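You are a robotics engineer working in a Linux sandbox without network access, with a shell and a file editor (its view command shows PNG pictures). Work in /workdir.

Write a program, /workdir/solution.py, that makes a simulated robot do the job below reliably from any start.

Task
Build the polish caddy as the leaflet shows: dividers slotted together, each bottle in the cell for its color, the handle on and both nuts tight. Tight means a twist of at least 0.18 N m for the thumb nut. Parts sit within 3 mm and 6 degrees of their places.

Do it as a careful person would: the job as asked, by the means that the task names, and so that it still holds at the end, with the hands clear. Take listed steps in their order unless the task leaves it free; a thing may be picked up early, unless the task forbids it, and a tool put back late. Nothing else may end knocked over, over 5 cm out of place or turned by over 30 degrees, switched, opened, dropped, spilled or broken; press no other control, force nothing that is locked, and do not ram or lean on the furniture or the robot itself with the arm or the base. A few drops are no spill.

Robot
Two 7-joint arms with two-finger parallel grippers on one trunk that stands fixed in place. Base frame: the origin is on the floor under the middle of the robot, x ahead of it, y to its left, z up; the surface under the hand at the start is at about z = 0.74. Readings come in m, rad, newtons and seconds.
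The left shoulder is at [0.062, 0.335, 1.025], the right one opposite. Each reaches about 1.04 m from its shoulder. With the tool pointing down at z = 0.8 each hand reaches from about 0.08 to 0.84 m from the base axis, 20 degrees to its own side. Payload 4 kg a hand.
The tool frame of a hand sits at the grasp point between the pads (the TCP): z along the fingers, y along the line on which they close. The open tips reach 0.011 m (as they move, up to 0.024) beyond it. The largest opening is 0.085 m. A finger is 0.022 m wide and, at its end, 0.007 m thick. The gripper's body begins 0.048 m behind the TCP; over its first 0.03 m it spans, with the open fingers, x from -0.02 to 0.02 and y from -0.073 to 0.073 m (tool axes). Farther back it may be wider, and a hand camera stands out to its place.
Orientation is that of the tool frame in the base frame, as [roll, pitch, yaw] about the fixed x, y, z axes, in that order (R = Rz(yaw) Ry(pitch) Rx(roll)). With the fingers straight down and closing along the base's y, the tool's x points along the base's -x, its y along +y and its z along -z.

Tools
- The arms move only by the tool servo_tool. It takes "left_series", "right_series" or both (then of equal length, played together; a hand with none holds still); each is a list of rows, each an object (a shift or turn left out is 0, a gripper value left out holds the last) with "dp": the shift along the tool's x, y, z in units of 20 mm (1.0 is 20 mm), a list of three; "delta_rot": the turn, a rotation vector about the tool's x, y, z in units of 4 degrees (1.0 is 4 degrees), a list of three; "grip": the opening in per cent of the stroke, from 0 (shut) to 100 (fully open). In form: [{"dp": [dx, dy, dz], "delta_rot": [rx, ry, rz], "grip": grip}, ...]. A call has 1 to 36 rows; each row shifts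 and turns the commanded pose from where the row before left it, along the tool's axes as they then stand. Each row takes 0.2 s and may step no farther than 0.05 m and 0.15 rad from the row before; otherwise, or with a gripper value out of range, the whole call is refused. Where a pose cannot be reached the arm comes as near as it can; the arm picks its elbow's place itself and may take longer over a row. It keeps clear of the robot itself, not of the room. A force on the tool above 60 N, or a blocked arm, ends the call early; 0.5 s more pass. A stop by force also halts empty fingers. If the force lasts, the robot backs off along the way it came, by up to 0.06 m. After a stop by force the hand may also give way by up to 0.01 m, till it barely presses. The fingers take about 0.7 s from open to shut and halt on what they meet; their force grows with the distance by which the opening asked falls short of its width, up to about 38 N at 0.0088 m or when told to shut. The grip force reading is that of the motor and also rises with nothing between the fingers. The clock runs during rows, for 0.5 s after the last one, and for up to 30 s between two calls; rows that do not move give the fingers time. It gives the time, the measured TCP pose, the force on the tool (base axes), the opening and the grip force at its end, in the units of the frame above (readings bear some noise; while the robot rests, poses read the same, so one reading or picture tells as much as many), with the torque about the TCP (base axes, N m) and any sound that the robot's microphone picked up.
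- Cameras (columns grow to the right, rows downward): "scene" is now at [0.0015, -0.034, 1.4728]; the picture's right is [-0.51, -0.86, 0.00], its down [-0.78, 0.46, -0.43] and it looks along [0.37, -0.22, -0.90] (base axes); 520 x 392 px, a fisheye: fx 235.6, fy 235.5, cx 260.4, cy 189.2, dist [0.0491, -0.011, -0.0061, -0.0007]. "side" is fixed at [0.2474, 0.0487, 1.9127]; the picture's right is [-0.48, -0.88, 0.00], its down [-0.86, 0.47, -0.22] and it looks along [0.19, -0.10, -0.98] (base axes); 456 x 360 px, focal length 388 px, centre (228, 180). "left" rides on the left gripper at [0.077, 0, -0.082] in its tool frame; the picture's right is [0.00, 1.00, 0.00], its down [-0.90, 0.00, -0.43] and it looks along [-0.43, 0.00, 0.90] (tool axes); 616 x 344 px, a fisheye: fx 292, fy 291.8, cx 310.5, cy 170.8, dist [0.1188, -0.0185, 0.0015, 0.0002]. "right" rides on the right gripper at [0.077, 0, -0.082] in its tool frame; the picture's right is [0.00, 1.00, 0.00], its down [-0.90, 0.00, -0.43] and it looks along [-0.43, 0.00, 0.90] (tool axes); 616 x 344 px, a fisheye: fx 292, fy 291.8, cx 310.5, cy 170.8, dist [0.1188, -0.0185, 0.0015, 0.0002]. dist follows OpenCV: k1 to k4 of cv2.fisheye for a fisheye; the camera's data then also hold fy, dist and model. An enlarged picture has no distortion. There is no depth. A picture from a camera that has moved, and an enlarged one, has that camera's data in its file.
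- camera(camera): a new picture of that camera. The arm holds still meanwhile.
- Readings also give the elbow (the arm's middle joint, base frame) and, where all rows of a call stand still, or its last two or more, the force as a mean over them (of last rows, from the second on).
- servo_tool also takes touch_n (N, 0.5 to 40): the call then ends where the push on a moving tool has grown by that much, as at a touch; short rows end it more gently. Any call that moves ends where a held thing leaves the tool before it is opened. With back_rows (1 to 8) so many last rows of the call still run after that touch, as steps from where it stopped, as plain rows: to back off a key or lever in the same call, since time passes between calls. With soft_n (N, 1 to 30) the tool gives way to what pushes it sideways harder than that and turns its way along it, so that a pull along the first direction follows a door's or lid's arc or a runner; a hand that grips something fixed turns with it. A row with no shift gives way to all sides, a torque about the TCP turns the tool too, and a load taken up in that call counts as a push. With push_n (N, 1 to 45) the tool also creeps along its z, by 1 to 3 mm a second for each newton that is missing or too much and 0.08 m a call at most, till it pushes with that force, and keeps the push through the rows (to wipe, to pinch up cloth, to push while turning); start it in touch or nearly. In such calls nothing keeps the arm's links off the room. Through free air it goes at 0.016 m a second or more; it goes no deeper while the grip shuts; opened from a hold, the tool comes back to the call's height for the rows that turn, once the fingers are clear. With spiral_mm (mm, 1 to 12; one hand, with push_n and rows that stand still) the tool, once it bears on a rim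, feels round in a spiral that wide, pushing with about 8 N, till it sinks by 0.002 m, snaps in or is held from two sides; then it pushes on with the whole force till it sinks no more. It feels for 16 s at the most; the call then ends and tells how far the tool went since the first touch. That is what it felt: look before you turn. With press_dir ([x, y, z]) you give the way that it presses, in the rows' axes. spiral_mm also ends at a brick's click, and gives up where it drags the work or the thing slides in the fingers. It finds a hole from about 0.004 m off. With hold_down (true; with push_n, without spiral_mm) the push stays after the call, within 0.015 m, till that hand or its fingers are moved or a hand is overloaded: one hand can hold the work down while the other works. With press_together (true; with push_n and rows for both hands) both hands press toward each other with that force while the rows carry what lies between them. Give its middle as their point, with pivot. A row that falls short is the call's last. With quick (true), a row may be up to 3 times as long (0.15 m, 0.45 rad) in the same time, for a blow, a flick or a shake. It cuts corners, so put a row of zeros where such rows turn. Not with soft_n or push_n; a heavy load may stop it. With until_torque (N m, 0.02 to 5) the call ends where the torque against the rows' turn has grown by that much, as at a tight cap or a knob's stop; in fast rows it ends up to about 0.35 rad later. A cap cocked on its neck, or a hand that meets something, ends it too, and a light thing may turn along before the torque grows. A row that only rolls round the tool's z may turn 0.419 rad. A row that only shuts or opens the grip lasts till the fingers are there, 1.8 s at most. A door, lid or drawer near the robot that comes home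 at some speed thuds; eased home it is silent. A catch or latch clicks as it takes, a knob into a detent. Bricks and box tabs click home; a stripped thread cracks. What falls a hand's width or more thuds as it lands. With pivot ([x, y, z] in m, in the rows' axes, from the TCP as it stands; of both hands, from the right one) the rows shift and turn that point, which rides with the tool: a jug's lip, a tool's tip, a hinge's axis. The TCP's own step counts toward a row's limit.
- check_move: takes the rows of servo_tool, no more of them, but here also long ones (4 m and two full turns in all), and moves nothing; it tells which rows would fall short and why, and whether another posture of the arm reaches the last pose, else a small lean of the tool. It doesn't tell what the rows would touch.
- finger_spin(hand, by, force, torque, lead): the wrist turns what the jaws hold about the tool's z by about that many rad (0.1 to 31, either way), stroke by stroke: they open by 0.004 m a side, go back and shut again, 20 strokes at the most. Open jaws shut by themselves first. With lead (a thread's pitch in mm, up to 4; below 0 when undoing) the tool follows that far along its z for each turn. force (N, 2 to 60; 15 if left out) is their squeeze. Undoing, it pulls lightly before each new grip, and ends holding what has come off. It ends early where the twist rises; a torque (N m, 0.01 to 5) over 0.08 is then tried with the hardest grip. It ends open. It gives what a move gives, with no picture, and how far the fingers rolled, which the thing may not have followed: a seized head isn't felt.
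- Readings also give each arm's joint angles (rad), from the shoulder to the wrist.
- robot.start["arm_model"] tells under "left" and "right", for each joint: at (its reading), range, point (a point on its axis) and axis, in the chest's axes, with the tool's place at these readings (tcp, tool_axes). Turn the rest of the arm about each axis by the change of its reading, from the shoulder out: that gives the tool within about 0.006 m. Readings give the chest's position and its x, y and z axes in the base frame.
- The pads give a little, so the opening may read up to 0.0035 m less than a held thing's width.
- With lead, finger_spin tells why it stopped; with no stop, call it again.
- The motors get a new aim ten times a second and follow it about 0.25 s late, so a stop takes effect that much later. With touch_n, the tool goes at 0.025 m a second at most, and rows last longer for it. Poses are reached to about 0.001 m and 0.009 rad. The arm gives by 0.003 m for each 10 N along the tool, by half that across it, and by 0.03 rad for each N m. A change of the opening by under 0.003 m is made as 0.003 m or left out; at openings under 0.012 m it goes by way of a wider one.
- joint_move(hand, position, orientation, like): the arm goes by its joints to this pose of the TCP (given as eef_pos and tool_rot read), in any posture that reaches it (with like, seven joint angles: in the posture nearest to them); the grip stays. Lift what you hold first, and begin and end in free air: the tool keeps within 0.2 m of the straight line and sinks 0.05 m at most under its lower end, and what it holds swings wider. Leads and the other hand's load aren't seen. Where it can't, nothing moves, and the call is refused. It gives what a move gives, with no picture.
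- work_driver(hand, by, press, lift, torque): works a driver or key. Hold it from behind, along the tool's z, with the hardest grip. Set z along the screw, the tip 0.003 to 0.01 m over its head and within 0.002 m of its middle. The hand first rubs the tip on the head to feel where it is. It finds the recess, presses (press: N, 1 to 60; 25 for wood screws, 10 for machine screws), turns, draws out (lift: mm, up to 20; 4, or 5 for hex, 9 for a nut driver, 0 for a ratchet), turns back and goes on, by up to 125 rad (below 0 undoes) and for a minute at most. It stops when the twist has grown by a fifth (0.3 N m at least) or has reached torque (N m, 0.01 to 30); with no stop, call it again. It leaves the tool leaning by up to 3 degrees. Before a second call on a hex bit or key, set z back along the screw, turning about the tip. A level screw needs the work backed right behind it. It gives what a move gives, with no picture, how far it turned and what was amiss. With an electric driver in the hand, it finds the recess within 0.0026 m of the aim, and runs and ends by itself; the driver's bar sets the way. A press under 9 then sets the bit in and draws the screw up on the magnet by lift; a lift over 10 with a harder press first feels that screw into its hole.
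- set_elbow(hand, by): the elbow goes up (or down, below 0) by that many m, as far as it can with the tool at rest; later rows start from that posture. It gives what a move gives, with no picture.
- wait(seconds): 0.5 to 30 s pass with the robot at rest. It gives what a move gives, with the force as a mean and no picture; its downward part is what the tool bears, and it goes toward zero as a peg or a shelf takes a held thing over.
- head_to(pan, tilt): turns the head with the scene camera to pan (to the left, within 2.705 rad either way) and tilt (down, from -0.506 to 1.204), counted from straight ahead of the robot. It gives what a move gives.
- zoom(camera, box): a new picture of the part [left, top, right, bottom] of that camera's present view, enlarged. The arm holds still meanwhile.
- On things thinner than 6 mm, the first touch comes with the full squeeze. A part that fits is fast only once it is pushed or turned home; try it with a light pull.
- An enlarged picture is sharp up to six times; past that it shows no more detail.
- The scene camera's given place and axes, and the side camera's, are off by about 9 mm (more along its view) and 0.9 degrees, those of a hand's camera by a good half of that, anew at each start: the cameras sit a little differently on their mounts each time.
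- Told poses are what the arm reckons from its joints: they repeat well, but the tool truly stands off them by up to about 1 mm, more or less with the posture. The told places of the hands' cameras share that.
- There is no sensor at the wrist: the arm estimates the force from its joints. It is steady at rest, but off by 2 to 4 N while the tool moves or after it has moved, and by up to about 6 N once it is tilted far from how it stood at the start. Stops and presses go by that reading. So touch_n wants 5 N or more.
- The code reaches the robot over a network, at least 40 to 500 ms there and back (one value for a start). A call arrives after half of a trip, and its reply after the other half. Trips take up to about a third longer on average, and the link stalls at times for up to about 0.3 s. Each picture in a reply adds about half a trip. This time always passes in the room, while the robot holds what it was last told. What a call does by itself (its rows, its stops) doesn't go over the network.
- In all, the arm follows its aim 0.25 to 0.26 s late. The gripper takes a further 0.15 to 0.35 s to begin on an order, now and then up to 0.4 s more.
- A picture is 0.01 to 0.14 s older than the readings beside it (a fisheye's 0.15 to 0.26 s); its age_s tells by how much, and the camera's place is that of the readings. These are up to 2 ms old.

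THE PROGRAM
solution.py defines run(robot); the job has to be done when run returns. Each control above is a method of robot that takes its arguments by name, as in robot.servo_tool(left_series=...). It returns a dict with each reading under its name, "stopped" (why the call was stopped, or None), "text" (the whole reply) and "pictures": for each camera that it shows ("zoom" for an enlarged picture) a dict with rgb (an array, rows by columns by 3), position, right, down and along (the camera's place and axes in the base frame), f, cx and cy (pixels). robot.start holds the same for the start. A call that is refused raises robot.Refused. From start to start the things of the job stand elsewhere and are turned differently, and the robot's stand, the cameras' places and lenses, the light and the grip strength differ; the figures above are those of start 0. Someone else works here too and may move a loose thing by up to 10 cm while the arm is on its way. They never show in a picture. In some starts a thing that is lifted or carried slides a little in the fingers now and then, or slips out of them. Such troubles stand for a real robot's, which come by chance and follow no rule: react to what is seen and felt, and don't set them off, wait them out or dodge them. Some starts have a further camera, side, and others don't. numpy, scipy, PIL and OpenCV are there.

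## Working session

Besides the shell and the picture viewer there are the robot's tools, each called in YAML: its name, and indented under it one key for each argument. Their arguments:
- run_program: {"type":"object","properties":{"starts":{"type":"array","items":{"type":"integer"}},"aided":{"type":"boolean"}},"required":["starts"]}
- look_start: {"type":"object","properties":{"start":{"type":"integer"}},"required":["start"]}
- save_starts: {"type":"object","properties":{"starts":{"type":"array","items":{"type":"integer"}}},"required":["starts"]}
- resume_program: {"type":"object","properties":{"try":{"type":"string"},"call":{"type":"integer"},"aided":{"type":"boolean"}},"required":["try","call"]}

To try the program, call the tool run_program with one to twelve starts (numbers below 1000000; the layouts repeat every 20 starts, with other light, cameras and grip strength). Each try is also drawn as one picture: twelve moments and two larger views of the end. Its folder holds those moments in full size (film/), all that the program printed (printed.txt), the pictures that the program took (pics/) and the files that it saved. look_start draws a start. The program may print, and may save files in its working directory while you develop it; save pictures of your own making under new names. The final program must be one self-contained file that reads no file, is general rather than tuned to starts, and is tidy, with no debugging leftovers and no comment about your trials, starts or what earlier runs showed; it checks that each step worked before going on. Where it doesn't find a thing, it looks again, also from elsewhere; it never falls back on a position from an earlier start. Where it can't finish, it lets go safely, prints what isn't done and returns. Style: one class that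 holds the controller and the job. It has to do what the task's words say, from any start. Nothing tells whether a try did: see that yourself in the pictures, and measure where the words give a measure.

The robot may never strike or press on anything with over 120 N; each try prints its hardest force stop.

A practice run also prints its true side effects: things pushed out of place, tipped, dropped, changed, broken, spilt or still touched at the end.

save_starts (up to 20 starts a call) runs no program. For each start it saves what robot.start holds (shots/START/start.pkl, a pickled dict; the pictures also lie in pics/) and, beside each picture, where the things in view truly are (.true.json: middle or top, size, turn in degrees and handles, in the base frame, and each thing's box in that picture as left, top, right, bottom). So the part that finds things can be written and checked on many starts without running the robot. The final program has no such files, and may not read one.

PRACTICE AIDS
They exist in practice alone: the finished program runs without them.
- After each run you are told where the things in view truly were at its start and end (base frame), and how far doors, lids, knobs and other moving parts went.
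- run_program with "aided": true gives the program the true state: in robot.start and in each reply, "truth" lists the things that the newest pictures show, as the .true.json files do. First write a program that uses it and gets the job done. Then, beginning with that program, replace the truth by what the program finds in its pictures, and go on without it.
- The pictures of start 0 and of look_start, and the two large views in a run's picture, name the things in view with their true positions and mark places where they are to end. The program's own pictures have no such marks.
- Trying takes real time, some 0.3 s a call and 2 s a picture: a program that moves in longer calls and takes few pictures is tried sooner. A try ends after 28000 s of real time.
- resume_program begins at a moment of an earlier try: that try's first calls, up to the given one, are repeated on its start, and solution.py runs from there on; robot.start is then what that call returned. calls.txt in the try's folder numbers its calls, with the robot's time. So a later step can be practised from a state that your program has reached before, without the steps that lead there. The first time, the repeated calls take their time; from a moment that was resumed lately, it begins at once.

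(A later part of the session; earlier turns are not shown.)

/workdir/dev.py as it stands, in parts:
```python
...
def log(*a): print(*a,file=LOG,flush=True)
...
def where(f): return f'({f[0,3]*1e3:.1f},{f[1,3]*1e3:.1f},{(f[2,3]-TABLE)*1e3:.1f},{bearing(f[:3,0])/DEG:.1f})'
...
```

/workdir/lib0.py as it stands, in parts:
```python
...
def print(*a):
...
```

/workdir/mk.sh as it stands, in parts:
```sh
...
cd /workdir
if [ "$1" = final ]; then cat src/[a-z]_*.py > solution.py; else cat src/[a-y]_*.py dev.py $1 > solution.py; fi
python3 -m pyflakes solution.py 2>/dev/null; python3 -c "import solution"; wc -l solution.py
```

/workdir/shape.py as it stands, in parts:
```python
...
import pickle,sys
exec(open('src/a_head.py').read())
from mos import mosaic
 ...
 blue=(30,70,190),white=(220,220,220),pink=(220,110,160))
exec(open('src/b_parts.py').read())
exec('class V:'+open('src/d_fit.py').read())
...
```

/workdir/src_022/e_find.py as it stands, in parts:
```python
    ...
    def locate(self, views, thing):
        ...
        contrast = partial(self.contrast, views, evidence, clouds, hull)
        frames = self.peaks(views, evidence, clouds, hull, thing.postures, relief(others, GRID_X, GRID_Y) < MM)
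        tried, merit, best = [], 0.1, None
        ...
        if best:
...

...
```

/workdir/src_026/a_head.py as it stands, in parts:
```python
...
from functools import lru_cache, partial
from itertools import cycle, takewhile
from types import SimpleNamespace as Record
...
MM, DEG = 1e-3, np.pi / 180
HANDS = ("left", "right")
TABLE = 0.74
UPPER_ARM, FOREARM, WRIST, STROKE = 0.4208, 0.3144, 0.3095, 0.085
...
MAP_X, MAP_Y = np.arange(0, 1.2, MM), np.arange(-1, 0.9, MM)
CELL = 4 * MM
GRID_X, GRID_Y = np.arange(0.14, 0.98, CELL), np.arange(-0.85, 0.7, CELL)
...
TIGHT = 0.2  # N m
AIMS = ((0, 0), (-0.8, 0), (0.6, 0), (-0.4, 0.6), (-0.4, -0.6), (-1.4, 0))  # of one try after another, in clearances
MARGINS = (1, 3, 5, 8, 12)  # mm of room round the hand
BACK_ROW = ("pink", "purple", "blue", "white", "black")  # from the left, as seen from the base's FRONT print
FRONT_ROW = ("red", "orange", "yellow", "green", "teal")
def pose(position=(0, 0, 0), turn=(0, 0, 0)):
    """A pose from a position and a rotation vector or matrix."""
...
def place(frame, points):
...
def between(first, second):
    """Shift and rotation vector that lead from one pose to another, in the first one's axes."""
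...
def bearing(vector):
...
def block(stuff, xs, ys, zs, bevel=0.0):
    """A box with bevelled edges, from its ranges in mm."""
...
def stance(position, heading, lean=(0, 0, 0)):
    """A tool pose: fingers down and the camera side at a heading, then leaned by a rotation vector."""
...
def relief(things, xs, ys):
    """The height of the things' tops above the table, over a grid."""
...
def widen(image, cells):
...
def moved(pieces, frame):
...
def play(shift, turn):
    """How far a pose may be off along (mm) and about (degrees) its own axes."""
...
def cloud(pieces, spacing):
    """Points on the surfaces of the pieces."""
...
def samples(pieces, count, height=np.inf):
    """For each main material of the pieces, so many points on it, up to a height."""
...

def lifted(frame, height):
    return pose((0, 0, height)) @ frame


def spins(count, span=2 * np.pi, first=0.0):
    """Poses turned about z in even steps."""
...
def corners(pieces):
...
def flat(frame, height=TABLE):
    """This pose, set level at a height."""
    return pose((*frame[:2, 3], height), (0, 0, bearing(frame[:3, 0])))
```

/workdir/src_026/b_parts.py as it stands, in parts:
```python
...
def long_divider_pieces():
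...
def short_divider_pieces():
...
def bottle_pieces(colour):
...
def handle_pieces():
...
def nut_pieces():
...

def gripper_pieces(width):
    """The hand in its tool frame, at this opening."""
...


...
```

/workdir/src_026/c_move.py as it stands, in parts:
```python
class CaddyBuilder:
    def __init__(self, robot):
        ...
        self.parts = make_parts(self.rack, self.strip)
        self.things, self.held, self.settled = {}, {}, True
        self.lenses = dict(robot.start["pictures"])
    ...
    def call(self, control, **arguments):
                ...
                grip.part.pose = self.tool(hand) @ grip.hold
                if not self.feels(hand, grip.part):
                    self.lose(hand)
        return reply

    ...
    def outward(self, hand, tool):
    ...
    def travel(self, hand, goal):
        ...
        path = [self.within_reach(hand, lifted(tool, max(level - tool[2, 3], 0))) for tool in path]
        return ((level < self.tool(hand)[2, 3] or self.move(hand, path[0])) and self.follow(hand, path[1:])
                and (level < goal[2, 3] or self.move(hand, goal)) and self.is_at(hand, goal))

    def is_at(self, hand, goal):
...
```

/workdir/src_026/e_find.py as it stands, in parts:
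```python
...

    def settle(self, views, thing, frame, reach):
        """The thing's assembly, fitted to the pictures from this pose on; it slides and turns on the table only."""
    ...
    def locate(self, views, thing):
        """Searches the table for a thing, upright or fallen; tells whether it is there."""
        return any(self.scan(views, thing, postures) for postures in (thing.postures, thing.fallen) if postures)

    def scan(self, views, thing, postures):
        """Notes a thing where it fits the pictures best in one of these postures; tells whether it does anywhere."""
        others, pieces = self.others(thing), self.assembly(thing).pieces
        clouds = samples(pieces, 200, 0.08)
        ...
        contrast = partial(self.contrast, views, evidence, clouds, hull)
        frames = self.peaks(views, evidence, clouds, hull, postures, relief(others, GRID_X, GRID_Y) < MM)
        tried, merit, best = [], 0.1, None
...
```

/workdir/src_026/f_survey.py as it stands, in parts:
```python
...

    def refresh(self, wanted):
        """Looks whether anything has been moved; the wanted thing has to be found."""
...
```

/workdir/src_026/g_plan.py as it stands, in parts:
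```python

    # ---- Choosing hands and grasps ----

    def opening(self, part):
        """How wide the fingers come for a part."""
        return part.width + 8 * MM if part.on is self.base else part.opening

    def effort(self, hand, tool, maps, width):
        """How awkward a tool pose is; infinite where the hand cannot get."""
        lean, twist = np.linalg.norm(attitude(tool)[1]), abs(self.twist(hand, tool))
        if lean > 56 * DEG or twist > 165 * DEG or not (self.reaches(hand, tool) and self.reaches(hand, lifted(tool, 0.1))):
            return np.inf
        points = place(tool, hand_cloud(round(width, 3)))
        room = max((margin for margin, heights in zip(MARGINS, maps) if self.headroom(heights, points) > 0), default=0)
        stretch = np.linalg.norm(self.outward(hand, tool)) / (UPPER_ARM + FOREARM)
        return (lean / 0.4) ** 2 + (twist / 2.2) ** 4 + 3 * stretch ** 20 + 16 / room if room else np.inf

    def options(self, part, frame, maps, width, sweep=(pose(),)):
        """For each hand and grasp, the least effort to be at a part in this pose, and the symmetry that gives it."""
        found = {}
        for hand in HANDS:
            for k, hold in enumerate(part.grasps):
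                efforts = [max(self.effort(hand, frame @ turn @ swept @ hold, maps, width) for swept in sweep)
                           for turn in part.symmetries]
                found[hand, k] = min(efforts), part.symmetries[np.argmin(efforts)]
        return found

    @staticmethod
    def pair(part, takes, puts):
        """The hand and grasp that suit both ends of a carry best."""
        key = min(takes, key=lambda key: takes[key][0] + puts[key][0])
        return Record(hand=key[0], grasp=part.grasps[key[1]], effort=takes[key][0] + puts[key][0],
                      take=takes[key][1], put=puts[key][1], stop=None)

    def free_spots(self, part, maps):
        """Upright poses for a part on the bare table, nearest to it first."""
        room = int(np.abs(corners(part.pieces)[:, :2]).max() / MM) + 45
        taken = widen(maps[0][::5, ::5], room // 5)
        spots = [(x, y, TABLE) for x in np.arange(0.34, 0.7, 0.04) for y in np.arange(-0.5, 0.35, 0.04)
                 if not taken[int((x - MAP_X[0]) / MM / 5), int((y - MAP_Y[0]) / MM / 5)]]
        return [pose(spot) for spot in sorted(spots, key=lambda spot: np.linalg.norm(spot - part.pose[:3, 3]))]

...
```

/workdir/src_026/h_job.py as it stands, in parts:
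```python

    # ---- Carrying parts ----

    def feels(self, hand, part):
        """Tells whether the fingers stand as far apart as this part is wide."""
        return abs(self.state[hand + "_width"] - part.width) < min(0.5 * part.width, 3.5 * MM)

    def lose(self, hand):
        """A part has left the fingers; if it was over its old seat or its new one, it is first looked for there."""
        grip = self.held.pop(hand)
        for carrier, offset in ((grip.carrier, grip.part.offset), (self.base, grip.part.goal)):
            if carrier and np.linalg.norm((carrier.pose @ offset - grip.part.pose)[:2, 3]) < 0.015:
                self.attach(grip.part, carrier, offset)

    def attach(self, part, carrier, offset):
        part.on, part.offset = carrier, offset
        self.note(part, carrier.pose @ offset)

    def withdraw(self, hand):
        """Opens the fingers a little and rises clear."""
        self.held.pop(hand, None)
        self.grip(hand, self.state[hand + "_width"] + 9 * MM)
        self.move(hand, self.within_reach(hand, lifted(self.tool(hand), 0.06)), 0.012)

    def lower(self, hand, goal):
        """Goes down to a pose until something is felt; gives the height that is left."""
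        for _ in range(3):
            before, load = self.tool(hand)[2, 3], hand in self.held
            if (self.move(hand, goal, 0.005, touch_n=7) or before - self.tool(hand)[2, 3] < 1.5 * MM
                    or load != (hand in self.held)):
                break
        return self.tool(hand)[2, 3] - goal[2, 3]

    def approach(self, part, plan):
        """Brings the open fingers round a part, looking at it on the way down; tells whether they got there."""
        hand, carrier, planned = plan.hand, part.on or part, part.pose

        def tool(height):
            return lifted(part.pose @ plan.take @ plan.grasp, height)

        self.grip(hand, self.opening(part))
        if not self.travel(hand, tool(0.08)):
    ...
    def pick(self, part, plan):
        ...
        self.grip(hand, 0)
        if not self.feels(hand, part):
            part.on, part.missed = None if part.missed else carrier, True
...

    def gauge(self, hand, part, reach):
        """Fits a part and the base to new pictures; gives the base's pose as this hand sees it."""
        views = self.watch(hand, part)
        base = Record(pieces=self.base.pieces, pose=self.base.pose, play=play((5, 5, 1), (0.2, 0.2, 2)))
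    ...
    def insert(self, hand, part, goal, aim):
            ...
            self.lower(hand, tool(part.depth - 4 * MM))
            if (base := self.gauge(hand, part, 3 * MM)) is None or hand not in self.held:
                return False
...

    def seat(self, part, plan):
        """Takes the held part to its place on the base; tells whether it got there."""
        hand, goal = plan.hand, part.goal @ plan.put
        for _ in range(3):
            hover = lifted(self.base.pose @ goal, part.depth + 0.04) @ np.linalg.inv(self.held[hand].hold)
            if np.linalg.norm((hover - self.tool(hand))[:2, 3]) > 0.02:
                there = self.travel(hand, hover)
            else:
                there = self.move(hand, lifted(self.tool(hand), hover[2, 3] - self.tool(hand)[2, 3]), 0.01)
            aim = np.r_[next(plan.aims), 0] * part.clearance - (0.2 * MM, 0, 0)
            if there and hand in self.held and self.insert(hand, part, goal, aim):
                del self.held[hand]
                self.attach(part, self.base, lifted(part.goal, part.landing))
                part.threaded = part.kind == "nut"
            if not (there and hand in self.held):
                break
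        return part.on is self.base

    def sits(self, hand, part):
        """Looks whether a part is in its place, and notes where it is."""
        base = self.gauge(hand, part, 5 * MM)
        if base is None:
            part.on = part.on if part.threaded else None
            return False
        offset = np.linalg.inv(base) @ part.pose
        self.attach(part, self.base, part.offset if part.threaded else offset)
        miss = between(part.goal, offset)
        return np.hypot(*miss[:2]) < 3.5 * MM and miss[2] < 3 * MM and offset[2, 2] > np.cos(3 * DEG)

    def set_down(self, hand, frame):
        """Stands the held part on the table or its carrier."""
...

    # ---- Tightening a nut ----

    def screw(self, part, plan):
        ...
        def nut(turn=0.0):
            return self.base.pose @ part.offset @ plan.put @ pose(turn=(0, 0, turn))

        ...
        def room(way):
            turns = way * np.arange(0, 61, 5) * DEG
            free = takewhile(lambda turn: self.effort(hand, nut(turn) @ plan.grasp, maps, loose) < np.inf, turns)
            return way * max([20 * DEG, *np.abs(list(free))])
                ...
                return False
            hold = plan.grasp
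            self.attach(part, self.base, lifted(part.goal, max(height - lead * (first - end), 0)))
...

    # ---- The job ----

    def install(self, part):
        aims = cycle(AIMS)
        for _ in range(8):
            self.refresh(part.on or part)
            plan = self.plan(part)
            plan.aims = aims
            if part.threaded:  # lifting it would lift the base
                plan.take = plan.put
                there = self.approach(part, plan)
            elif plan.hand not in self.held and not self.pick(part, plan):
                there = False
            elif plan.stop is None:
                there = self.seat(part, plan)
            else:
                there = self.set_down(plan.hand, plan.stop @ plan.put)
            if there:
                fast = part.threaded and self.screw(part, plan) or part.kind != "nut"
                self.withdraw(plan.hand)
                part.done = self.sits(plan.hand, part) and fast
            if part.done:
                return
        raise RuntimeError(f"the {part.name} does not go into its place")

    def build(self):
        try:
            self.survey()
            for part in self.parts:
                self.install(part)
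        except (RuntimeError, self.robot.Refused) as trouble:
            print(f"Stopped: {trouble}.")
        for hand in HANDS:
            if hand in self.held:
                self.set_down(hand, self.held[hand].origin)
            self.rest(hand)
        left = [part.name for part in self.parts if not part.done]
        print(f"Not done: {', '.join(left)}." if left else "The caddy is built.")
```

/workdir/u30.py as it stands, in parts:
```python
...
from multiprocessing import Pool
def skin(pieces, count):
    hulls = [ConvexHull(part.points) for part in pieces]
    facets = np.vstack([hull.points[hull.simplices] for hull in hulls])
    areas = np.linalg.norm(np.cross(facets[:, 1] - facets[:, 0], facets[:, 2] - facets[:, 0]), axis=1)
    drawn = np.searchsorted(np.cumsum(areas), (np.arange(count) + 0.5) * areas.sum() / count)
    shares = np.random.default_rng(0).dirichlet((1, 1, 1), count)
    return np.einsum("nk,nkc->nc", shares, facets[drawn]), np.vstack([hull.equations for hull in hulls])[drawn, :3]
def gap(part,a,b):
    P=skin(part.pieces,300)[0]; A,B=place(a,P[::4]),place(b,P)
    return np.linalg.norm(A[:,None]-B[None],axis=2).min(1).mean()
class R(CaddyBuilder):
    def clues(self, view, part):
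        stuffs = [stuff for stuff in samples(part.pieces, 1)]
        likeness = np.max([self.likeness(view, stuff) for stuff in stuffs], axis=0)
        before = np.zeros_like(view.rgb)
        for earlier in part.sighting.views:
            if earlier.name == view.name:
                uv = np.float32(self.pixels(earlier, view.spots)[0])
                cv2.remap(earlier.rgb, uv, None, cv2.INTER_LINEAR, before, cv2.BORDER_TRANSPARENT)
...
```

```bash
cd /workdir; python3 - <<'E'
import re
def sub(f,a,b,n=1):
    s=open('src/'+f).read(); assert s.count(a)>=1,(f,a); assert n==0 or s.count(a)==n,(f,a,s.count(a)); open('src/'+f,'w').write(s.replace(a,b))
# ---- head
sub('a_head.py','from itertools import cycle, takewhile','from itertools import product, takewhile')
sub('a_head.py','''AIMS = ((0, 0), (-0.8, 0), (0.6, 0), (-0.4, 0.6), (-0.4, -0.6), (-1.4, 0))  # of one try after another, in clearances
''','''AIMS = ((0, 0), (-1, 0), (1, 0), (-0.4, 0.7), (-0.4, -0.7), (-2, 0), (2, 0))  # of one try after another, in clearances
SNUG = 8 * MM  # how much wider than a part the fingers open where there is little room
MEETING = (0.45, 0, TABLE + 0.32)  # where one hand passes a part to the other
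''')
sub('a_head.py','''def lifted(frame, height):
    return pose((0, 0, height)) @ frame
''','''def skin(pieces, count):
    """Points spread evenly over the pieces, and the normals there."""
    hulls = [ConvexHull(part.points) for part in pieces]
    facets = np.vstack([hull.points[hull.simplices] for hull in hulls])
    areas = np.linalg.norm(np.cross(facets[:, 1] - facets[:, 0], facets[:, 2] - facets[:, 0]), axis=1)
    drawn = np.searchsorted(np.cumsum(areas), (np.arange(count) + 0.5) * areas.sum() / count)
    shares = np.random.default_rng(0).dirichlet((1, 1, 1), count)
    return np.einsum("nk,nkc->nc", shares, facets[drawn]), np.vstack([hull.equations for hull in hulls])[drawn, :3]


def lifted(frame, height):
    return pose((0, 0, height)) @ frame


def about(point, turn):
    """A turn about a point."""
    return pose(point, turn) @ pose(np.negative(point))
''')
sub('a_head.py','''    return pose((*frame[:2, 3], height), (0, 0, bearing(frame[:3, 0])))
''','''    return pose((*frame[:2, 3], height), (0, 0, bearing(frame[:3, 0])))


def bedded(frame, hull):
    """This pose, laid on the table with one of its axes upright if it is nearly so, or if it dips into the table."""
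    up = frame[:3, np.abs(frame[2, :3]).argmax()]
    turn, gap = np.cross(up * np.sign(up[2]), (0, 0, 1)), place(frame, hull)[:, 2].min() - TABLE
    if gap > -3 * MM and (gap > 3 * MM or np.linalg.norm(turn) > np.sin(8 * DEG)):
        return frame
    frame = about(place(frame, hull.mean(0)), turn / np.sinc(np.arccos(min(abs(up[2]), 1)) / np.pi)) @ frame
    return lifted(frame, TABLE - place(frame, hull)[:, 2].min())
''')
# ---- parts
s=open('src/b_parts.py').read()
s=s[:s.index('def gripper_pieces')]+'''@lru_cache(maxsize=200)
def gripper_pieces(width):
    """The hand in its tool frame, at this opening."""
    gap = width / 2 / MM
    tip = np.sqrt(57 ** 2 - (gap - 5.5) ** 2) - 32.5
    pieces = [block("robot", (-20, 20), (-73, 73), (-90, -48)), block("robot", (-36, 36), (-38, 38), (-140, -80)),
              block("robot", (-58, 97), (-17, 17), (-124, -85)), block("robot", (-46, 46), (-46, 46), (-300, -140))]
    for side in (-1, 1):
        for half, thick, span in ((11.5, 7.5, (tip - 6, tip)), (11.5, 14, (tip - 38, tip - 6)), (20, 38, (-48, tip - 36))):
            pieces.append(block("robot", (-half, half), (gap * side, (gap + thick) * side), span))
    return pieces


@lru_cache(maxsize=None)
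def hand_cloud(width):
    return np.vstack([cloud([part], max(3 * MM, np.ptp(part.points, axis=0).max() / 18)) for part in gripper_pieces(width)])


def grasp(width, point, pad, pitch=0, roll=0):
    """A way to hold a part where it is this wide: the pads, this far beyond the TCP, meet a point of it (mm, degrees)."""
    lean = pose(turn=(roll * DEG, 0, 0)) @ pose(turn=(0, pitch * DEG, 0))
    return Record(width=width * MM, pose=stance(np.multiply(point, MM), 0) @ lean @ pose((0, 0, -pad * MM)))


def divider_grasps(half, seats):
    """By the faces, from above at these places or else from any side; and by the edges, for one that lies flat."""
    sides = [(pitch, np.sign(np.round((-np.sin(pitch * DEG), np.cos(pitch * DEG)), 3))) for pitch in range(-180, 180, 30)]
    return dict(grasps=[grasp(3, (x, 0, 29), 14, pitch) for x in seats for pitch in range(-40, 41, 10)],
                spares=[grasp(3, ((half - 10) * x, 0, 19 + 10 * z), 14, pitch) for pitch, (x, z) in sides]
                + [grasp(38, (x, 0, 19), pad, 0, roll) for pad in (14, 20.2) for roll in (-90, 90)
                   for x in np.linspace(12 - half, half - 12, half // 20)])


def make_thing(name, pieces, postures=(), **more):
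    """Something that stands on the table in one of these postures, or sits on another thing, at an offset."""
    return Record(**{**dict(name=name, pieces=pieces, postures=postures, pose=None, former=None, on=None, offset=None), **more})


def make_parts(rack, strip):
    """The parts in the leaflet's order.

    goal: the part's pose on the base. depth: how far it slides in. landing: how far above it comes to rest.
    grasps: the ways to hold it for that. spares: other ways, for when it has fallen. stops: how it can be put down.
    slack: how much wider the fingers come for it. give: how far it may shift and turn in them.
    clearance: how closely it has to be lined up.
    """
    def part(name, kind, pieces, goal, turn=0.0, landing=0.0, sweep=(pose(),), stops=(), **more):
        return make_thing(name, pieces, kind=kind, goal=pose(np.multiply(goal, MM), (0, 0, turn)), landing=landing,
                          sweep=sweep, stops=stops, threaded=False, done=False, **more)

    def lying(middle, radius):
        return [turn @ pose((-middle, 0, radius), (0, 90 * DEG, 0)) for turn in spins(8)]

    divider = dict(on=rack, symmetries=spins(2), depth=24 * MM, slack=21 * MM, give=play((5, 0.7, 3), (1, 8, 0.5)),
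                   clearance=0.5 * MM)
    parts = [part("long divider", "divider", long_divider_pieces(), (0, 0, 14), **divider, **divider_grasps(103, [40]),
                  offset=pose((0, 0.05, 0.008)))]
    parts += [part(f"short divider {k + 1}", "divider", short_divider_pieces(), (40 * k - 60, 0, 14), np.pi / 2, **divider,
                   **divider_grasps(43, [-19, 19]), offset=pose((0.058 * (-1) ** k, -0.05 * (k // 2), 0.008)))
              for k in range(4)]
    bottle = dict(postures=[pose()], stops=[pose()] + lying(35 * MM, 16.5 * MM), symmetries=spins(24), depth=38 * MM,
                  slack=33 * MM, give=play((5, 0.7, 5), (3, 5, 0.5)), clearance=2 * MM,
                  grasps=[grasp(16.6, (0, 0, 64), 13, pitch) for pitch in (-45, -30, -15, 0, 10, 20, 30, 40, 50)],
                  spares=[grasp(width, (0, 0, z), 14, side * pitch) for side in (-1, 1) for width, z, pitch in
                          ((16.6, 64, 68), (16.6, 64, 90), (16.6, 64, 112), (33, 20, 45), (33, 20, 90), (33, 14, 135))])
    parts += [part(f"{colour} bottle", "bottle", bottle_pieces(colour), (40 * k - 80, y, 14), **bottle)
              for row, y in ((BACK_ROW, 20), (FRONT_ROW, -20)) for k, colour in enumerate(row)]
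    parts.append(part("handle", "handle", handle_pieces(), (0, 0, 14), on=strip, offset=pose((0, 0, 0.008)),
                      symmetries=spins(2), depth=17 * MM, slack=32 * MM, give=play((5, 0.7, 5), (3, 3, 0.5)), clearance=0.8 * MM,
                      grasps=[grasp(17.6, (0, 0, 125), 3, pitch, roll) for pitch in (-20, 0, 20) for roll in (-20, 0, 20)],
                      spares=[grasp(17.6, (x, 0, 125), 18, 0, roll) for x in (-42, 42) for roll in (-90, -60, 60, 90)]))
    nut = dict(postures=[pose()], stops=[pose(), pose((0, 0, 16 * MM), (0, np.pi, 0))] + lying(10 * MM, 13.3 * MM),
               symmetries=spins(36), sweep=spins(3, 75 * DEG, -25 * DEG), depth=13 * MM, landing=6.5 * MM, slack=29 * MM,
               give=play((4, 0.7, 0.5), 0.5), clearance=1.2 * MM, grasps=[grasp(26.2, (0, 0, 11.5), 18, -15)],
               spares=[grasp(26.2, (side * x, 0, z), pad, side * pitch) for side in (-1, 1) for x, z, pad, pitch in
                       ((-4.5, 17.5, 12, 45), (0, 10.5, 15, 90), (-4.5, -1.5, 12, 135), (0, 9, 18, 180))])
    return parts + [part(f"nut {k + 1}", "nut", nut_pieces(), (x, 0, 18), **nut) for k, x in enumerate((150, -150))]
'''
open('src/b_parts.py','w').write(s)
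# ---- move
sub('c_move.py','self.things, self.held, self.settled = {}, {}, True','self.things, self.held, self.before, self.balked, self.settled = {}, {}, [], [], True')
sub('c_move.py','''                if not self.feels(hand, grip.part):
                    self.lose(hand)
''','''                if reply[hand + "_width"] < grip.grasp.width / 2:
                    self.forget(self.held.pop(hand).part)
''')
sub('c_move.py','''        return ((level < self.tool(hand)[2, 3] or self.move(hand, path[0])) and self.follow(hand, path[1:])
                and (level < goal[2, 3] or self.move(hand, goal)) and self.is_at(hand, goal))
''','''        there = ((level < self.tool(hand)[2, 3] or self.move(hand, path[0])) and self.follow(hand, path[1:])
                 and (level < goal[2, 3] or self.move(hand, goal)) and self.is_at(hand, goal))
        if not there and grip is self.held.get(hand):
            self.balked.append(goal)
        return there
''')
# ---- find
sub('e_find.py','''    def settle(self, views''','''    def attach(self, part, carrier, offset):
        part.on, part.offset = carrier, offset
        self.note(part, carrier.pose @ offset)

    def forget(self, part):
        """Notes that a part is not known to be where it was."""
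        part.on = None
        self.things.pop(part.name, None)

    def settle(self, views''')
sub('e_find.py','''        """Searches the table for a thing, upright or fallen; tells whether it is there."""
        return any(self.scan(views, thing, postures) for postures in (thing.postures, thing.fallen) if postures)

    def scan(self, views, thing, postures):
        """Notes a thing where it fits the pictures best in one of these postures; tells whether it does anywhere."""
''','''        """Searches for a thing, standing or fallen, whichever is likelier first; tells whether it is found."""
        ways = [self.scan] * bool(thing.postures) + [self.rummage] * (thing.former is not None)
        return any(way(views, thing) for way in (ways if thing.name in self.things else ways[::-1]))

    def scan(self, views, thing):
        """Notes a thing where it fits the pictures best, standing on the table; tells whether it does anywhere."""
''')
sub('e_find.py','clouds, hull, postures, relief(others','clouds, hull, thing.postures, relief(others')
open('src/ee_fallen.py','w').write('''
    # ---- Finding a part that has fallen ----

    def news(self, view):
        """For each pixel, how clearly it has changed since the last look over the table."""
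        before, slack = np.zeros_like(view.rgb), 1
        for earlier in self.before:
            if earlier.name == view.name:
                uv, slack = np.float32(self.pixels(earlier, view.spots)[0]), max(round(view.f / earlier.f), 1)
                cv2.remap(earlier.rgb, uv, None, cv2.INTER_LINEAR, before, cv2.BORDER_TRANSPARENT)
        known = before.any(2) if before.any() else slice(None)
        now, before = (np.log(cv2.GaussianBlur(np.float32(rgb), (0, 0), slack) + 12) for rgb in (view.rgb, before))
        now -= np.median((now - before)[known])
        return np.clip(np.maximum(now - widen(before, slack), -widen(-before, slack) - now).max(2) / 0.06 - 0.3, 0, 1)

    def clues(self, view, part):
        """For each pixel, how much it speaks for the part being there, and how far off the known things are."""
        stuffs, shape = list(samples(part.pieces, 1)), view.rgb.shape[:2]
        likeness = np.minimum(np.max([self.likeness(view, stuff) for stuff in stuffs], axis=0) / 0.4, 1)
        uv, solids = np.indices(shape)[::-1].reshape(2, -1).T, self.solids(view, self.others(part) + view.arms)
        index, depth = self.nearest(view, uv, solids)
        ghost = self.nearest(view, uv, self.solids(view, [Record(pieces=part.pieces, pose=part.former)]))[1] < depth
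        alike = np.array([solid.part.stuff in stuffs + ["paper"] for solid in solids] + [False])[index]
        ghost, alike = (widen(np.uint8(mask).reshape(shape), int(view.f / 300) + 1) for mask in (ghost, alike))
        news = self.news(view)  # it says nothing where the part was, and little in front of the part's own colours
        vote = likeness * np.where(alike, 0.25 + np.where(ghost, 0.1, 0.45 * news), np.maximum(news, ghost)) - 0.35
        return np.float32(np.dstack([cv2.GaussianBlur(np.float32(vote), (0, 0), 1.5), depth.reshape(shape)]))

    def hunches(self, views, part, low, high):
        """Poses between two corners in which a part would explain the pictures, best first; and their rating."""
        def votes(view, image, spots):
            uv, depth = self.pixels(view, spots)
            vote, limit = np.moveaxis(self.sample(image, uv), 2, 0)
            return vote * (depth < limit + 4 * MM) * ((uv > 0) & (uv < len(image))).all(2)

        def rate(frames):
            """The votes within the outline, less a toll for reaching into other things or floating above them."""
            spots = points @ frames[:, :3, :3].transpose(0, 2, 1) + frames[:, None, :3, 3]
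            sunk = self.sample(heights, (spots[..., 1::-1] - (MAP_Y[0], MAP_X[0])) / MM) + TABLE - spots[..., 2]
            rating = -np.clip(sunk / (3 * MM) - 0.3, 0, 1).mean(1) - np.clip(-sunk.max(1) / 0.04, 0, 1)
            for view, image in clues:
                sight = np.einsum("ni,nij->nj", view.pose[:3, 3] - spots.mean(1), frames[:, :3, :3])
                facing = np.maximum(sight @ normals.T, 0) / np.linalg.norm(sight, axis=1, keepdims=True)
                rating += 4 * (votes(view, image, spots) * facing).mean(1) / len(clues)
            return rating

        clues, (points, normals) = [(view, self.clues(view, part)) for view in views], skin(part.pieces, 160)
        heights = cv2.erode(relief(self.others(part), MAP_X, MAP_Y), np.ones((3, 3)))
        chance, count, middle = np.random.default_rng(0), 400, points.mean(0)
        scatter = chance.uniform(low, high, (500, 500, 3))
        odds = np.float64(sum(votes(view, image, scatter) for view, image in clues)).clip(0).ravel() ** 4 + 1e-12
        frames = np.array([pose(spot, turn) @ pose(-point) for spot, turn, point in zip(
            chance.choice(scatter.reshape(-1, 3), count, p=odds / odds.sum()),
            Rotation.random(count, chance).as_matrix(), chance.choice(points, count))])
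        best, nudges, size = rate(frames), np.tile(np.eye(4), (count, 1, 1)), np.linalg.norm(points - middle, axis=1).max()
        for step in np.geomspace(12 * MM, MM, 150):
            nudges[:, :3, :3] = Rotation.from_rotvec(chance.normal(0, step / size, (count, 3))).as_matrix()
            nudges[:, :3, 3] = middle - nudges[:, :3, :3] @ middle + chance.normal(0, step / 2, (count, 3))
            ratings = rate(frames @ nudges)
            frames, best = np.where((ratings > best)[:, None, None], frames @ nudges, frames), np.maximum(ratings, best)
        return frames[np.argsort(-best)], rate

    def poise(self, views, part, frame, reach):
        """The part, fitted freely to the pictures from this pose on."""
        middle = pose(corners(part.pieces).mean(0))
        body = Record(pieces=moved(part.pieces, np.linalg.inv(middle)), pose=frame @ middle, play=play(15, 20))
        views = [Record(**{**vars(view), "play": np.minimum(view.play, play(1, 0.1))}) for view in views]
        self.fit(views, [body], self.others(part), np.geomspace(reach, 1.2 * MM, 5), keen=True)
        return Record(pose=body.pose @ np.linalg.inv(middle), match=body.match * min(body.seen / 80, 1))

    def inspect(self, part, guess):
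        """The best fit of a part to close pictures round a guessed pose, with its merit."""
        hull = corners(part.pieces)
        middle, size = place(guess, hull.mean(0)), np.ptp(hull, axis=0).max() / 2 + 0.01
        views = [self.look(name, middle, size + 0.03) for name in self.mounts]
        frames, rate = self.hunches(views, part, middle - size, middle + size)
        bodies = [self.poise(views, part, frame @ about(hull.mean(0), (flip, 0, 0)), 5 * MM)
                  for frame in (guess, *frames[[0, 3, 10, 30]]) for flip in (0, np.pi)]
        for body, rating in zip(bodies, rate(np.array([body.pose for body in bodies]))):
            body.merit = body.match + rating
        return max(bodies, key=lambda body: body.merit)

    def rummage(self, views, part):
        """Searches for a part that may lie anywhere and anyhow; tells whether it is found."""
        hull, guesses = corners(part.pieces), []
        for frame in self.hunches(views, part, (GRID_X[0], GRID_Y[0], TABLE), (GRID_X[-1], GRID_Y[-1], TABLE + 0.1))[0]:
            if len(guesses) < 2 and all(np.linalg.norm(place(frame - other, hull.mean(0))) > 0.05 for other in guesses):
                guesses.append(frame)
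        best = max((self.inspect(part, guess) for guess in guesses + [part.former]), key=lambda body: body.merit)
        if best.match < 0.5 or best.merit < 0.6:
            return False
        level = pose(turn=(0, 0, bearing(best.pose[2, :2]) * (len(part.symmetries) > 2)))  # a round part's y
        part.slack = SNUG
        self.note(part, bedded(best.pose @ level, hull))
        for carrier in (self.base, self.rack, self.strip):
            if relief([carrier], *place(part.pose, hull.mean(0))[:2, None]).any():
                self.attach(part, carrier, np.linalg.inv(carrier.pose) @ part.pose)
        return True
''')
# ---- survey
s=open('src/f_survey.py').read()
s=s[:s.index('    def refresh')]+'''    def refresh(self, part):
        """Looks whether anything has been moved; the base and this part have to be found."""
        views = self.overview()
        carried = [grip.part for grip in self.held.values()]
        standing = [thing for thing in self.others(self.leaflet, *carried) if not thing.on]
        missing = [thing for thing in standing if not self.confirm(views, thing, 5 * MM, 0.45)]
        for thing in missing + [part] * (part.name not in self.things):
            if thing is (part.on or part) or thing is self.base:
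                self.search(views, thing)
            else:
                self.locate(views, thing)
        self.before = views
        for other in self.parts:
            other.former = other.pose
'''
open('src/f_survey.py','w').write(s)
open('src/g_plan.py','w').write('''
    # ---- Choosing hands and grasps ----

    def effort(self, hand, tool, maps, width):
        """How awkward a tool pose is; infinite where the hand cannot get."""
        if -tool[2, 2] < np.cos(56 * DEG) or (twist := abs(self.twist(hand, tool))) > 165 * DEG:
            return np.inf
        if not (self.reaches(hand, tool) and self.reaches(hand, lifted(tool, 0.1))):
            return np.inf
        points = place(tool, hand_cloud(round(width, 3)))
        room = max((margin for margin, heights in zip(MARGINS, maps) if self.headroom(heights, points) > 0), default=0)
        lean, stretch = np.arccos(min(-tool[2, 2], 1)), np.linalg.norm(self.outward(hand, tool)) / (UPPER_ARM + FOREARM)
        balks = sum((np.abs(between(tool, other)) < play(90, 12)).all() for other in self.balked)
        return (lean / 0.4) ** 2 + (twist / 2.2) ** 4 + 3 * stretch ** 20 + 16 / room + 8 * balks if room else np.inf

    def options(self, part, frame, maps, grasps, slack, sweep=(pose(),)):
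        """For each hand and grasp that can be at a part in this pose, the least effort and the symmetry that gives it."""
        found = {}
        for hand, (k, way) in product(HANDS, enumerate(grasps)):
            efforts = [max(self.effort(hand, frame @ turn @ swept @ way.pose, maps, way.width + slack) for swept in sweep)
                       for turn in part.symmetries]
            if min(efforts) < np.inf:
                found[hand, k] = Record(hand=hand, grasp=way, effort=min(efforts), turn=part.symmetries[np.argmin(efforts)])
        return found

    @staticmethod
    def pair(takes, puts):
        """The hand and grasp that suit both ends of a carry best."""
        plans = [Record(hand=take.hand, grasp=take.grasp, turn=take.turn, put=puts[key], effort=take.effort + puts[key].effort)
                 for key, take in takes.items() if key in puts]
        return min(plans, key=lambda plan: plan.effort, default=Record(effort=np.inf))

    @staticmethod
    def offer(puts, key, **put):
        if key not in puts or put["effort"] < puts[key].effort:
            puts[key] = Record(**put)

    def free_spots(self, part):
        """Places on the bare table with room for a part, nearest to it first."""
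        room = cv2.distanceTransform(np.uint8(relief(self.others(part), GRID_X, GRID_Y) == 0), cv2.DIST_L2, 5) * CELL
        spots = {(GRID_X[i], GRID_Y[j], TABLE): room[i, j] for i in range(50, 140, 10) for j in range(85, 300, 10)}
        needed = min(np.ptp(corners(part.pieces), axis=0).max() / 2 + 0.06, 0.8 * max(spots.values()))
        return sorted((spot for spot in spots if spots[spot] >= needed), key=lambda spot: np.linalg.norm(spot - part.pose[:3, 3]))

    def add_stops(self, part, maps, puts):
        """Adds the ways on that lead over up to three stops on the table."""
        spots = self.free_spots(part)
        frames = [pose(spot) @ posture for spot in spots[::len(spots) // 10 + 1] for posture in part.stops]
        stops = [(frame, self.options(part, frame, maps, part.grasps + part.spares, SNUG)) for frame in frames]
        for frame, options in stops * 3:
            onward = self.pair(options, puts).effort + 10
            for key, option in options.items():
                self.offer(puts, key, effort=option.effort + onward, stop=frame @ option.turn, partner=None)

    def add_handovers(self, part, maps, takes, puts):
        """Adds the ways on in which the other hand takes the part over, the two hands pointing down in a V."""
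        for (key, take), put, turn in product(takes.items(), list(puts.values()), part.symmetries):
            tools = {take.hand: take.grasp.pose, put.hand: turn @ put.grasp.pose}
            if len(tools) < 2 or tools["left"][:3, 2] @ tools["right"][:3, 2] > 0.5:
                continue
            widths = {way.hand: round(way.grasp.width + SNUG, 3) for way in (take, put)}
            points = place(np.linalg.inv(tools["left"]) @ tools["right"], hand_cloud(widths["right"]))
            if any(((np.c_[points, np.ones(len(points))] @ solid.planes.T).max(1) < 4 * MM).any()
                   for solid in gripper_pieces(widths["left"])):
                continue
            left, right = (tools[hand][:3, 2] for hand in HANDS)
            upright = Rotation.align_vectors([(0, 1, 0), (0, 0, -1)], [right - left, right + left])[0].as_matrix()
            for spin in spins(3, 90 * DEG, -30 * DEG):
                frame = pose(MEETING) @ spin @ pose(turn=upright) @ pose(-(tools["left"] + tools["right"])[:3, 3] / 2)
                effort = sum(self.effort(hand, frame @ tools[hand], maps, widths[hand]) for hand in HANDS)
                self.offer(puts, key, effort=effort + put.effort + 20, stop=frame,
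                           partner=Record(hand=put.hand, grasp=put.grasp, turn=turn))

    def plan(self, part):
        """How to carry a part on: to its place or, where no one grasp will do, to a stop or to the other hand."""
        maps, grasps = self.terrain(part, MARGINS), part.grasps + part.spares
        takes = {(hand, k): Record(hand=hand, grasp=way, effort=0, turn=pose())
                 for hand, grip in self.held.items() for k, way in enumerate(grasps) if way is grip.grasp}
        takes = takes or self.options(part, part.pose, maps, grasps, part.slack)
        puts = self.options(part, self.base.pose @ part.goal, maps, part.grasps, SNUG, part.sweep)
        puts = {key: Record(**vars(put), stop=None) for key, put in puts.items()}
        if self.pair(takes, puts).effort > 30 and not part.threaded:
            if part.stops:
                self.add_stops(part, maps, puts)
            else:
                self.add_handovers(part, maps, takes, puts)
        return self.pair(takes, puts)
''')
s=open('src/h_job.py').read()
screw=s[s.index('    # ---- Tightening a nut'):s.index('    # ---- The job')]
gauge=s[s.index('    def gauge'):s.index('    def seat')]
gauge=gauge.replace('self.watch(hand, part)','self.watch(hand, part, self.base.pose @ part.goal)').replace('self.gauge(hand, part, 3 * MM)','self.gauge(hand, part, 6 * MM)')
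screw=screw.replace('plan.put @','plan.put.turn @').replace('plan.grasp, maps','plan.grasp.pose, maps').replace('hold = plan.grasp','hold = plan.grasp.pose').replace('self.feels(hand, part)','self.feels(hand, plan.grasp)').replace('part.width + 8 * MM','plan.grasp.width + SNUG')
open('src/h_job.py','w').write('''
    # ---- Carrying parts ----

    def feels(self, hand, way):
        """Tells whether the fingers stand as far apart as they should in this grasp."""
        return abs(self.state[hand + "_width"] - way.width) < min(0.5 * way.width, 3.5 * MM)

    def backed(self, tool, distance):
        """A tool pose drawn back from a part: up along the pads, or straight back while the other hand holds the part."""
        way = -tool[:3, 2] if self.held else (0, 0, 1) - tool[2, 1] * tool[:3, 1]
        return pose(distance * way / np.linalg.norm(way)) @ tool

    def withdraw(self, hand):
        """Opens the fingers a little and draws them clear."""
        self.held.pop(hand, None)
        self.grip(hand, self.state[hand + "_width"] + SNUG + MM)
        self.move(hand, self.within_reach(hand, self.backed(self.tool(hand), 0.06)), 0.012)

    def lower(self, hand, goal):
        """Goes down to a pose until something is felt; gives the height that is left."""
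        for _ in range(3):
            before, load = self.tool(hand)[2, 3], hand in self.held
            if (self.move(hand, goal, 0.005, touch_n=7) or before - self.tool(hand)[2, 3] < 1.5 * MM
                    or load != (hand in self.held)):
                break
        return self.tool(hand)[2, 3] - goal[2, 3]

    def watch(self, hand, part, *frames):
        """Pictures of a part, where it is and in these poses, from all three cameras; this hand's sets the frame."""
        points = np.vstack([place(frame, corners(part.pieces)) for frame in (part.pose, *frames)])
        views = [self.look(name, points, 0.045 if name == hand else 0.07) for name in sorted(self.mounts, key=hand.__eq__)]
        views[-1].play, views[-1].weight = play(0.05, 0.01), 6
        return views

    def sees(self, hand, part, reach):
        """Looks at a part from the hand that comes for it and notes its pose anew; tells whether it is there."""
        for holder, grip in list(self.held.items()):
            body = self.poise(self.watch(hand, part), part, part.pose, reach)
            if body.match > 0.4:
                part.pose, grip.hold = body.pose, np.linalg.inv(self.tool(holder)) @ body.pose
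            return body.match > 0.4
        carrier = part.on or part
        view = self.portrait(hand, carrier, 0.03)
        view.play = play(0.5, 0.05)
        return self.confirm([view], carrier, reach, 0.35) or self.confirm(self.watch(hand, part), carrier, reach, 0.35)

    def approach(self, part, plan):
        """Brings the open fingers round a part, looking at it on the way down; tells whether they got there."""
        def tool(distance):
            return self.backed(part.pose @ plan.turn @ plan.grasp.pose, distance)

        hand, planned = plan.hand, part.pose
        self.grip(hand, plan.grasp.width + part.slack)
        if not self.travel(hand, tool(0.08)):
            return False
        for distance, reach in ((0.04, 10 * MM), (0, 4 * MM)):
            if part.name not in self.things or not self.sees(hand, part, reach) or np.abs(part.pose - planned)[:3, 3].max() > 0.012:
                self.balked.append(tool(0))
                return False
            if self.lower(hand, tool(distance)) > 2 * MM:
                self.move(hand, self.backed(self.tool(hand), 0.05))
                self.balk(part, tool(0))
                return False
        return True

    def balk(self, part, tool):
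        """A part was not met as expected at this tool pose: that pose is shunned, and the part is searched for anew."""
        self.balked.append(tool)
        if not (self.held or part.threaded):
            self.forget(part)

    def pick(self, part, plan):
        """Takes a part, from where it lies or from the other hand, and lifts it; tells whether the hand has it."""
        hand = plan.hand
        if not self.approach(part, plan):
            return False
        self.grip(hand, 0)
        if not self.feels(hand, plan.grasp):
            self.balk(part, self.tool(hand))
            self.withdraw(hand)
            return False
        holders, part.on = list(self.held), None
        self.held[hand] = Record(part=part, grasp=plan.grasp, hold=np.linalg.inv(plan.grasp.pose))
        self.note(part, self.tool(hand) @ self.held[hand].hold)
        for holder in holders:
            self.withdraw(holder)
            self.rest(holder)
        self.move(hand, lifted(self.tool(hand), 0.03), 0.006)
        return hand in self.held

    def set_down(self, hand, frame):
        """Puts the held part on the table, about in this pose."""
        grip = self.held[hand]
        if self.travel(hand, lifted(frame, 0.03) @ np.linalg.inv(grip.hold)) and hand in self.held:
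            self.lower(hand, lifted(frame, -0.006) @ np.linalg.inv(grip.hold))
            self.withdraw(hand)
            self.forget(grip.part)

    def put_aside(self, hand):
        """Puts the held part down as it is, on a free spot that the hand can reach."""
        grip = self.held[hand]
        points = place(grip.part.pose, corners(grip.part.pieces))
        frames = [pose(spot - np.r_[points.mean(0)[:2], points[:, 2].min()]) @ grip.part.pose for spot in self.free_spots(grip.part)]
        maps = self.terrain(grip.part, MARGINS)
        self.set_down(hand, min(frames, key=lambda frame: self.effort(
            hand, lifted(frame, 0.01) @ np.linalg.inv(grip.hold), maps, grip.grasp.width + SNUG)))

    def pass_on(self, part, plan):
        """Takes the held part to its stop on the table, or hands it over."""
        if plan.put.partner is None:
            self.set_down(plan.hand, plan.put.stop)
        elif self.travel(plan.hand, plan.put.stop @ np.linalg.inv(self.held[plan.hand].hold)) and self.held:
            part.slack = SNUG
            self.pick(part, plan.put.partner)
            self.rest(plan.put.partner.hand)

    # ---- Putting parts in their places ----

'''+gauge+'''    def seat(self, part, plan):
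        """Takes the held part to its place on the base; tells whether it got there."""
        hand, goal = plan.hand, part.goal @ plan.put.turn
        for aim in AIMS:
            hover = lifted(self.base.pose @ goal, part.depth + 0.04) @ np.linalg.inv(self.held[hand].hold)
            if np.linalg.norm((hover - self.tool(hand))[:2, 3]) > 0.02:
                there = self.travel(hand, hover)
            else:
                there = self.move(hand, lifted(self.tool(hand), hover[2, 3] - self.tool(hand)[2, 3]), 0.01)
            if there and hand in self.held and self.insert(hand, part, goal, np.r_[aim, 0] * part.clearance):
                del self.held[hand]
                self.attach(part, self.base, lifted(part.goal, part.landing))
                part.threaded, part.slack = part.kind == "nut", SNUG
            if not (there and hand in self.held):
                break
        return part.on is self.base

    def sits(self, hand, part):
        """Looks whether a part is in its place, and notes where it is."""
        base = self.gauge(hand, part, 5 * MM)
        if base is None:
            if not part.threaded:
                self.forget(part)
            return False
        offset = np.linalg.inv(base) @ part.pose
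        self.attach(part, self.base, part.offset if part.threaded else offset)
        miss = between(part.goal, offset)
        return np.hypot(*miss[:2]) < 3.5 * MM and miss[2] < 3 * MM and offset[2, 2] > np.cos(3 * DEG)

'''+screw+'''    # ---- The job ----

    def advance(self, part, plan):
        """Takes a part one leg further; tells whether it is then in its place, with the fingers still round it."""
        if part.threaded:  # lifting it would lift the base
            plan.turn = plan.put.turn
            return self.approach(part, plan)
        again = plan.hand in self.held
        if not (again or self.pick(part, plan)):
            return False
        if plan.put.stop is not None:
            self.pass_on(part, plan)
        elif not self.seat(part, plan) and again and self.held:
            self.put_aside(plan.hand)
        return part.on is self.base

    def install(self, part):
        self.balked = []
        for _ in range(12):
            self.refresh(part)
            plan = self.plan(part)
            if plan.effort == np.inf:
                for hand in list(self.held):
                    self.put_aside(hand)
                self.balk(part, part.pose)
            elif self.advance(part, plan):
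                fast = part.threaded and self.screw(part, plan) or part.kind != "nut"
                self.withdraw(plan.hand)
                part.done = self.sits(plan.hand, part) and fast
            if part.done:
                return
        raise RuntimeError(f"the {part.name} does not go into its place")

    def build(self):
        try:
            self.survey()
            for part in self.parts:
                self.install(part)
        except (RuntimeError, self.robot.Refused) as trouble:
            print(f"Stopped: {trouble}.")
        for hand in HANDS:
            if hand in self.held:
                self.put_aside(hand)
            self.rest(hand)
        left = [part.name for part in self.parts if not part.done]
        print(f"Not done: {', '.join(left)}." if left else "The caddy is built.")
''')
E
cat mk.sh | head -3; sed -i 's/src\/\[a-z\]_\*.py/src\/[a-z]*_*.py/; s/src\/\[a-y\]_\*.py/src\/[a-y]*_*.py/' mk.sh; export LC_ALL=C; ls src/[a-y]*_*.py
```

```text
#!/bin/bash
cd /workdir
if [ "$1" = final ]; then cat src/[a-z]_*.py > solution.py; else cat src/[a-y]_*.py dev.py $1 > solution.py; fi
src/a_head.py
src/b_parts.py
src/c_move.py
src/d_fit.py
src/e_find.py
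src/ee_fallen.py
src/f_survey.py
src/g_plan.py
src/h_job.py
```

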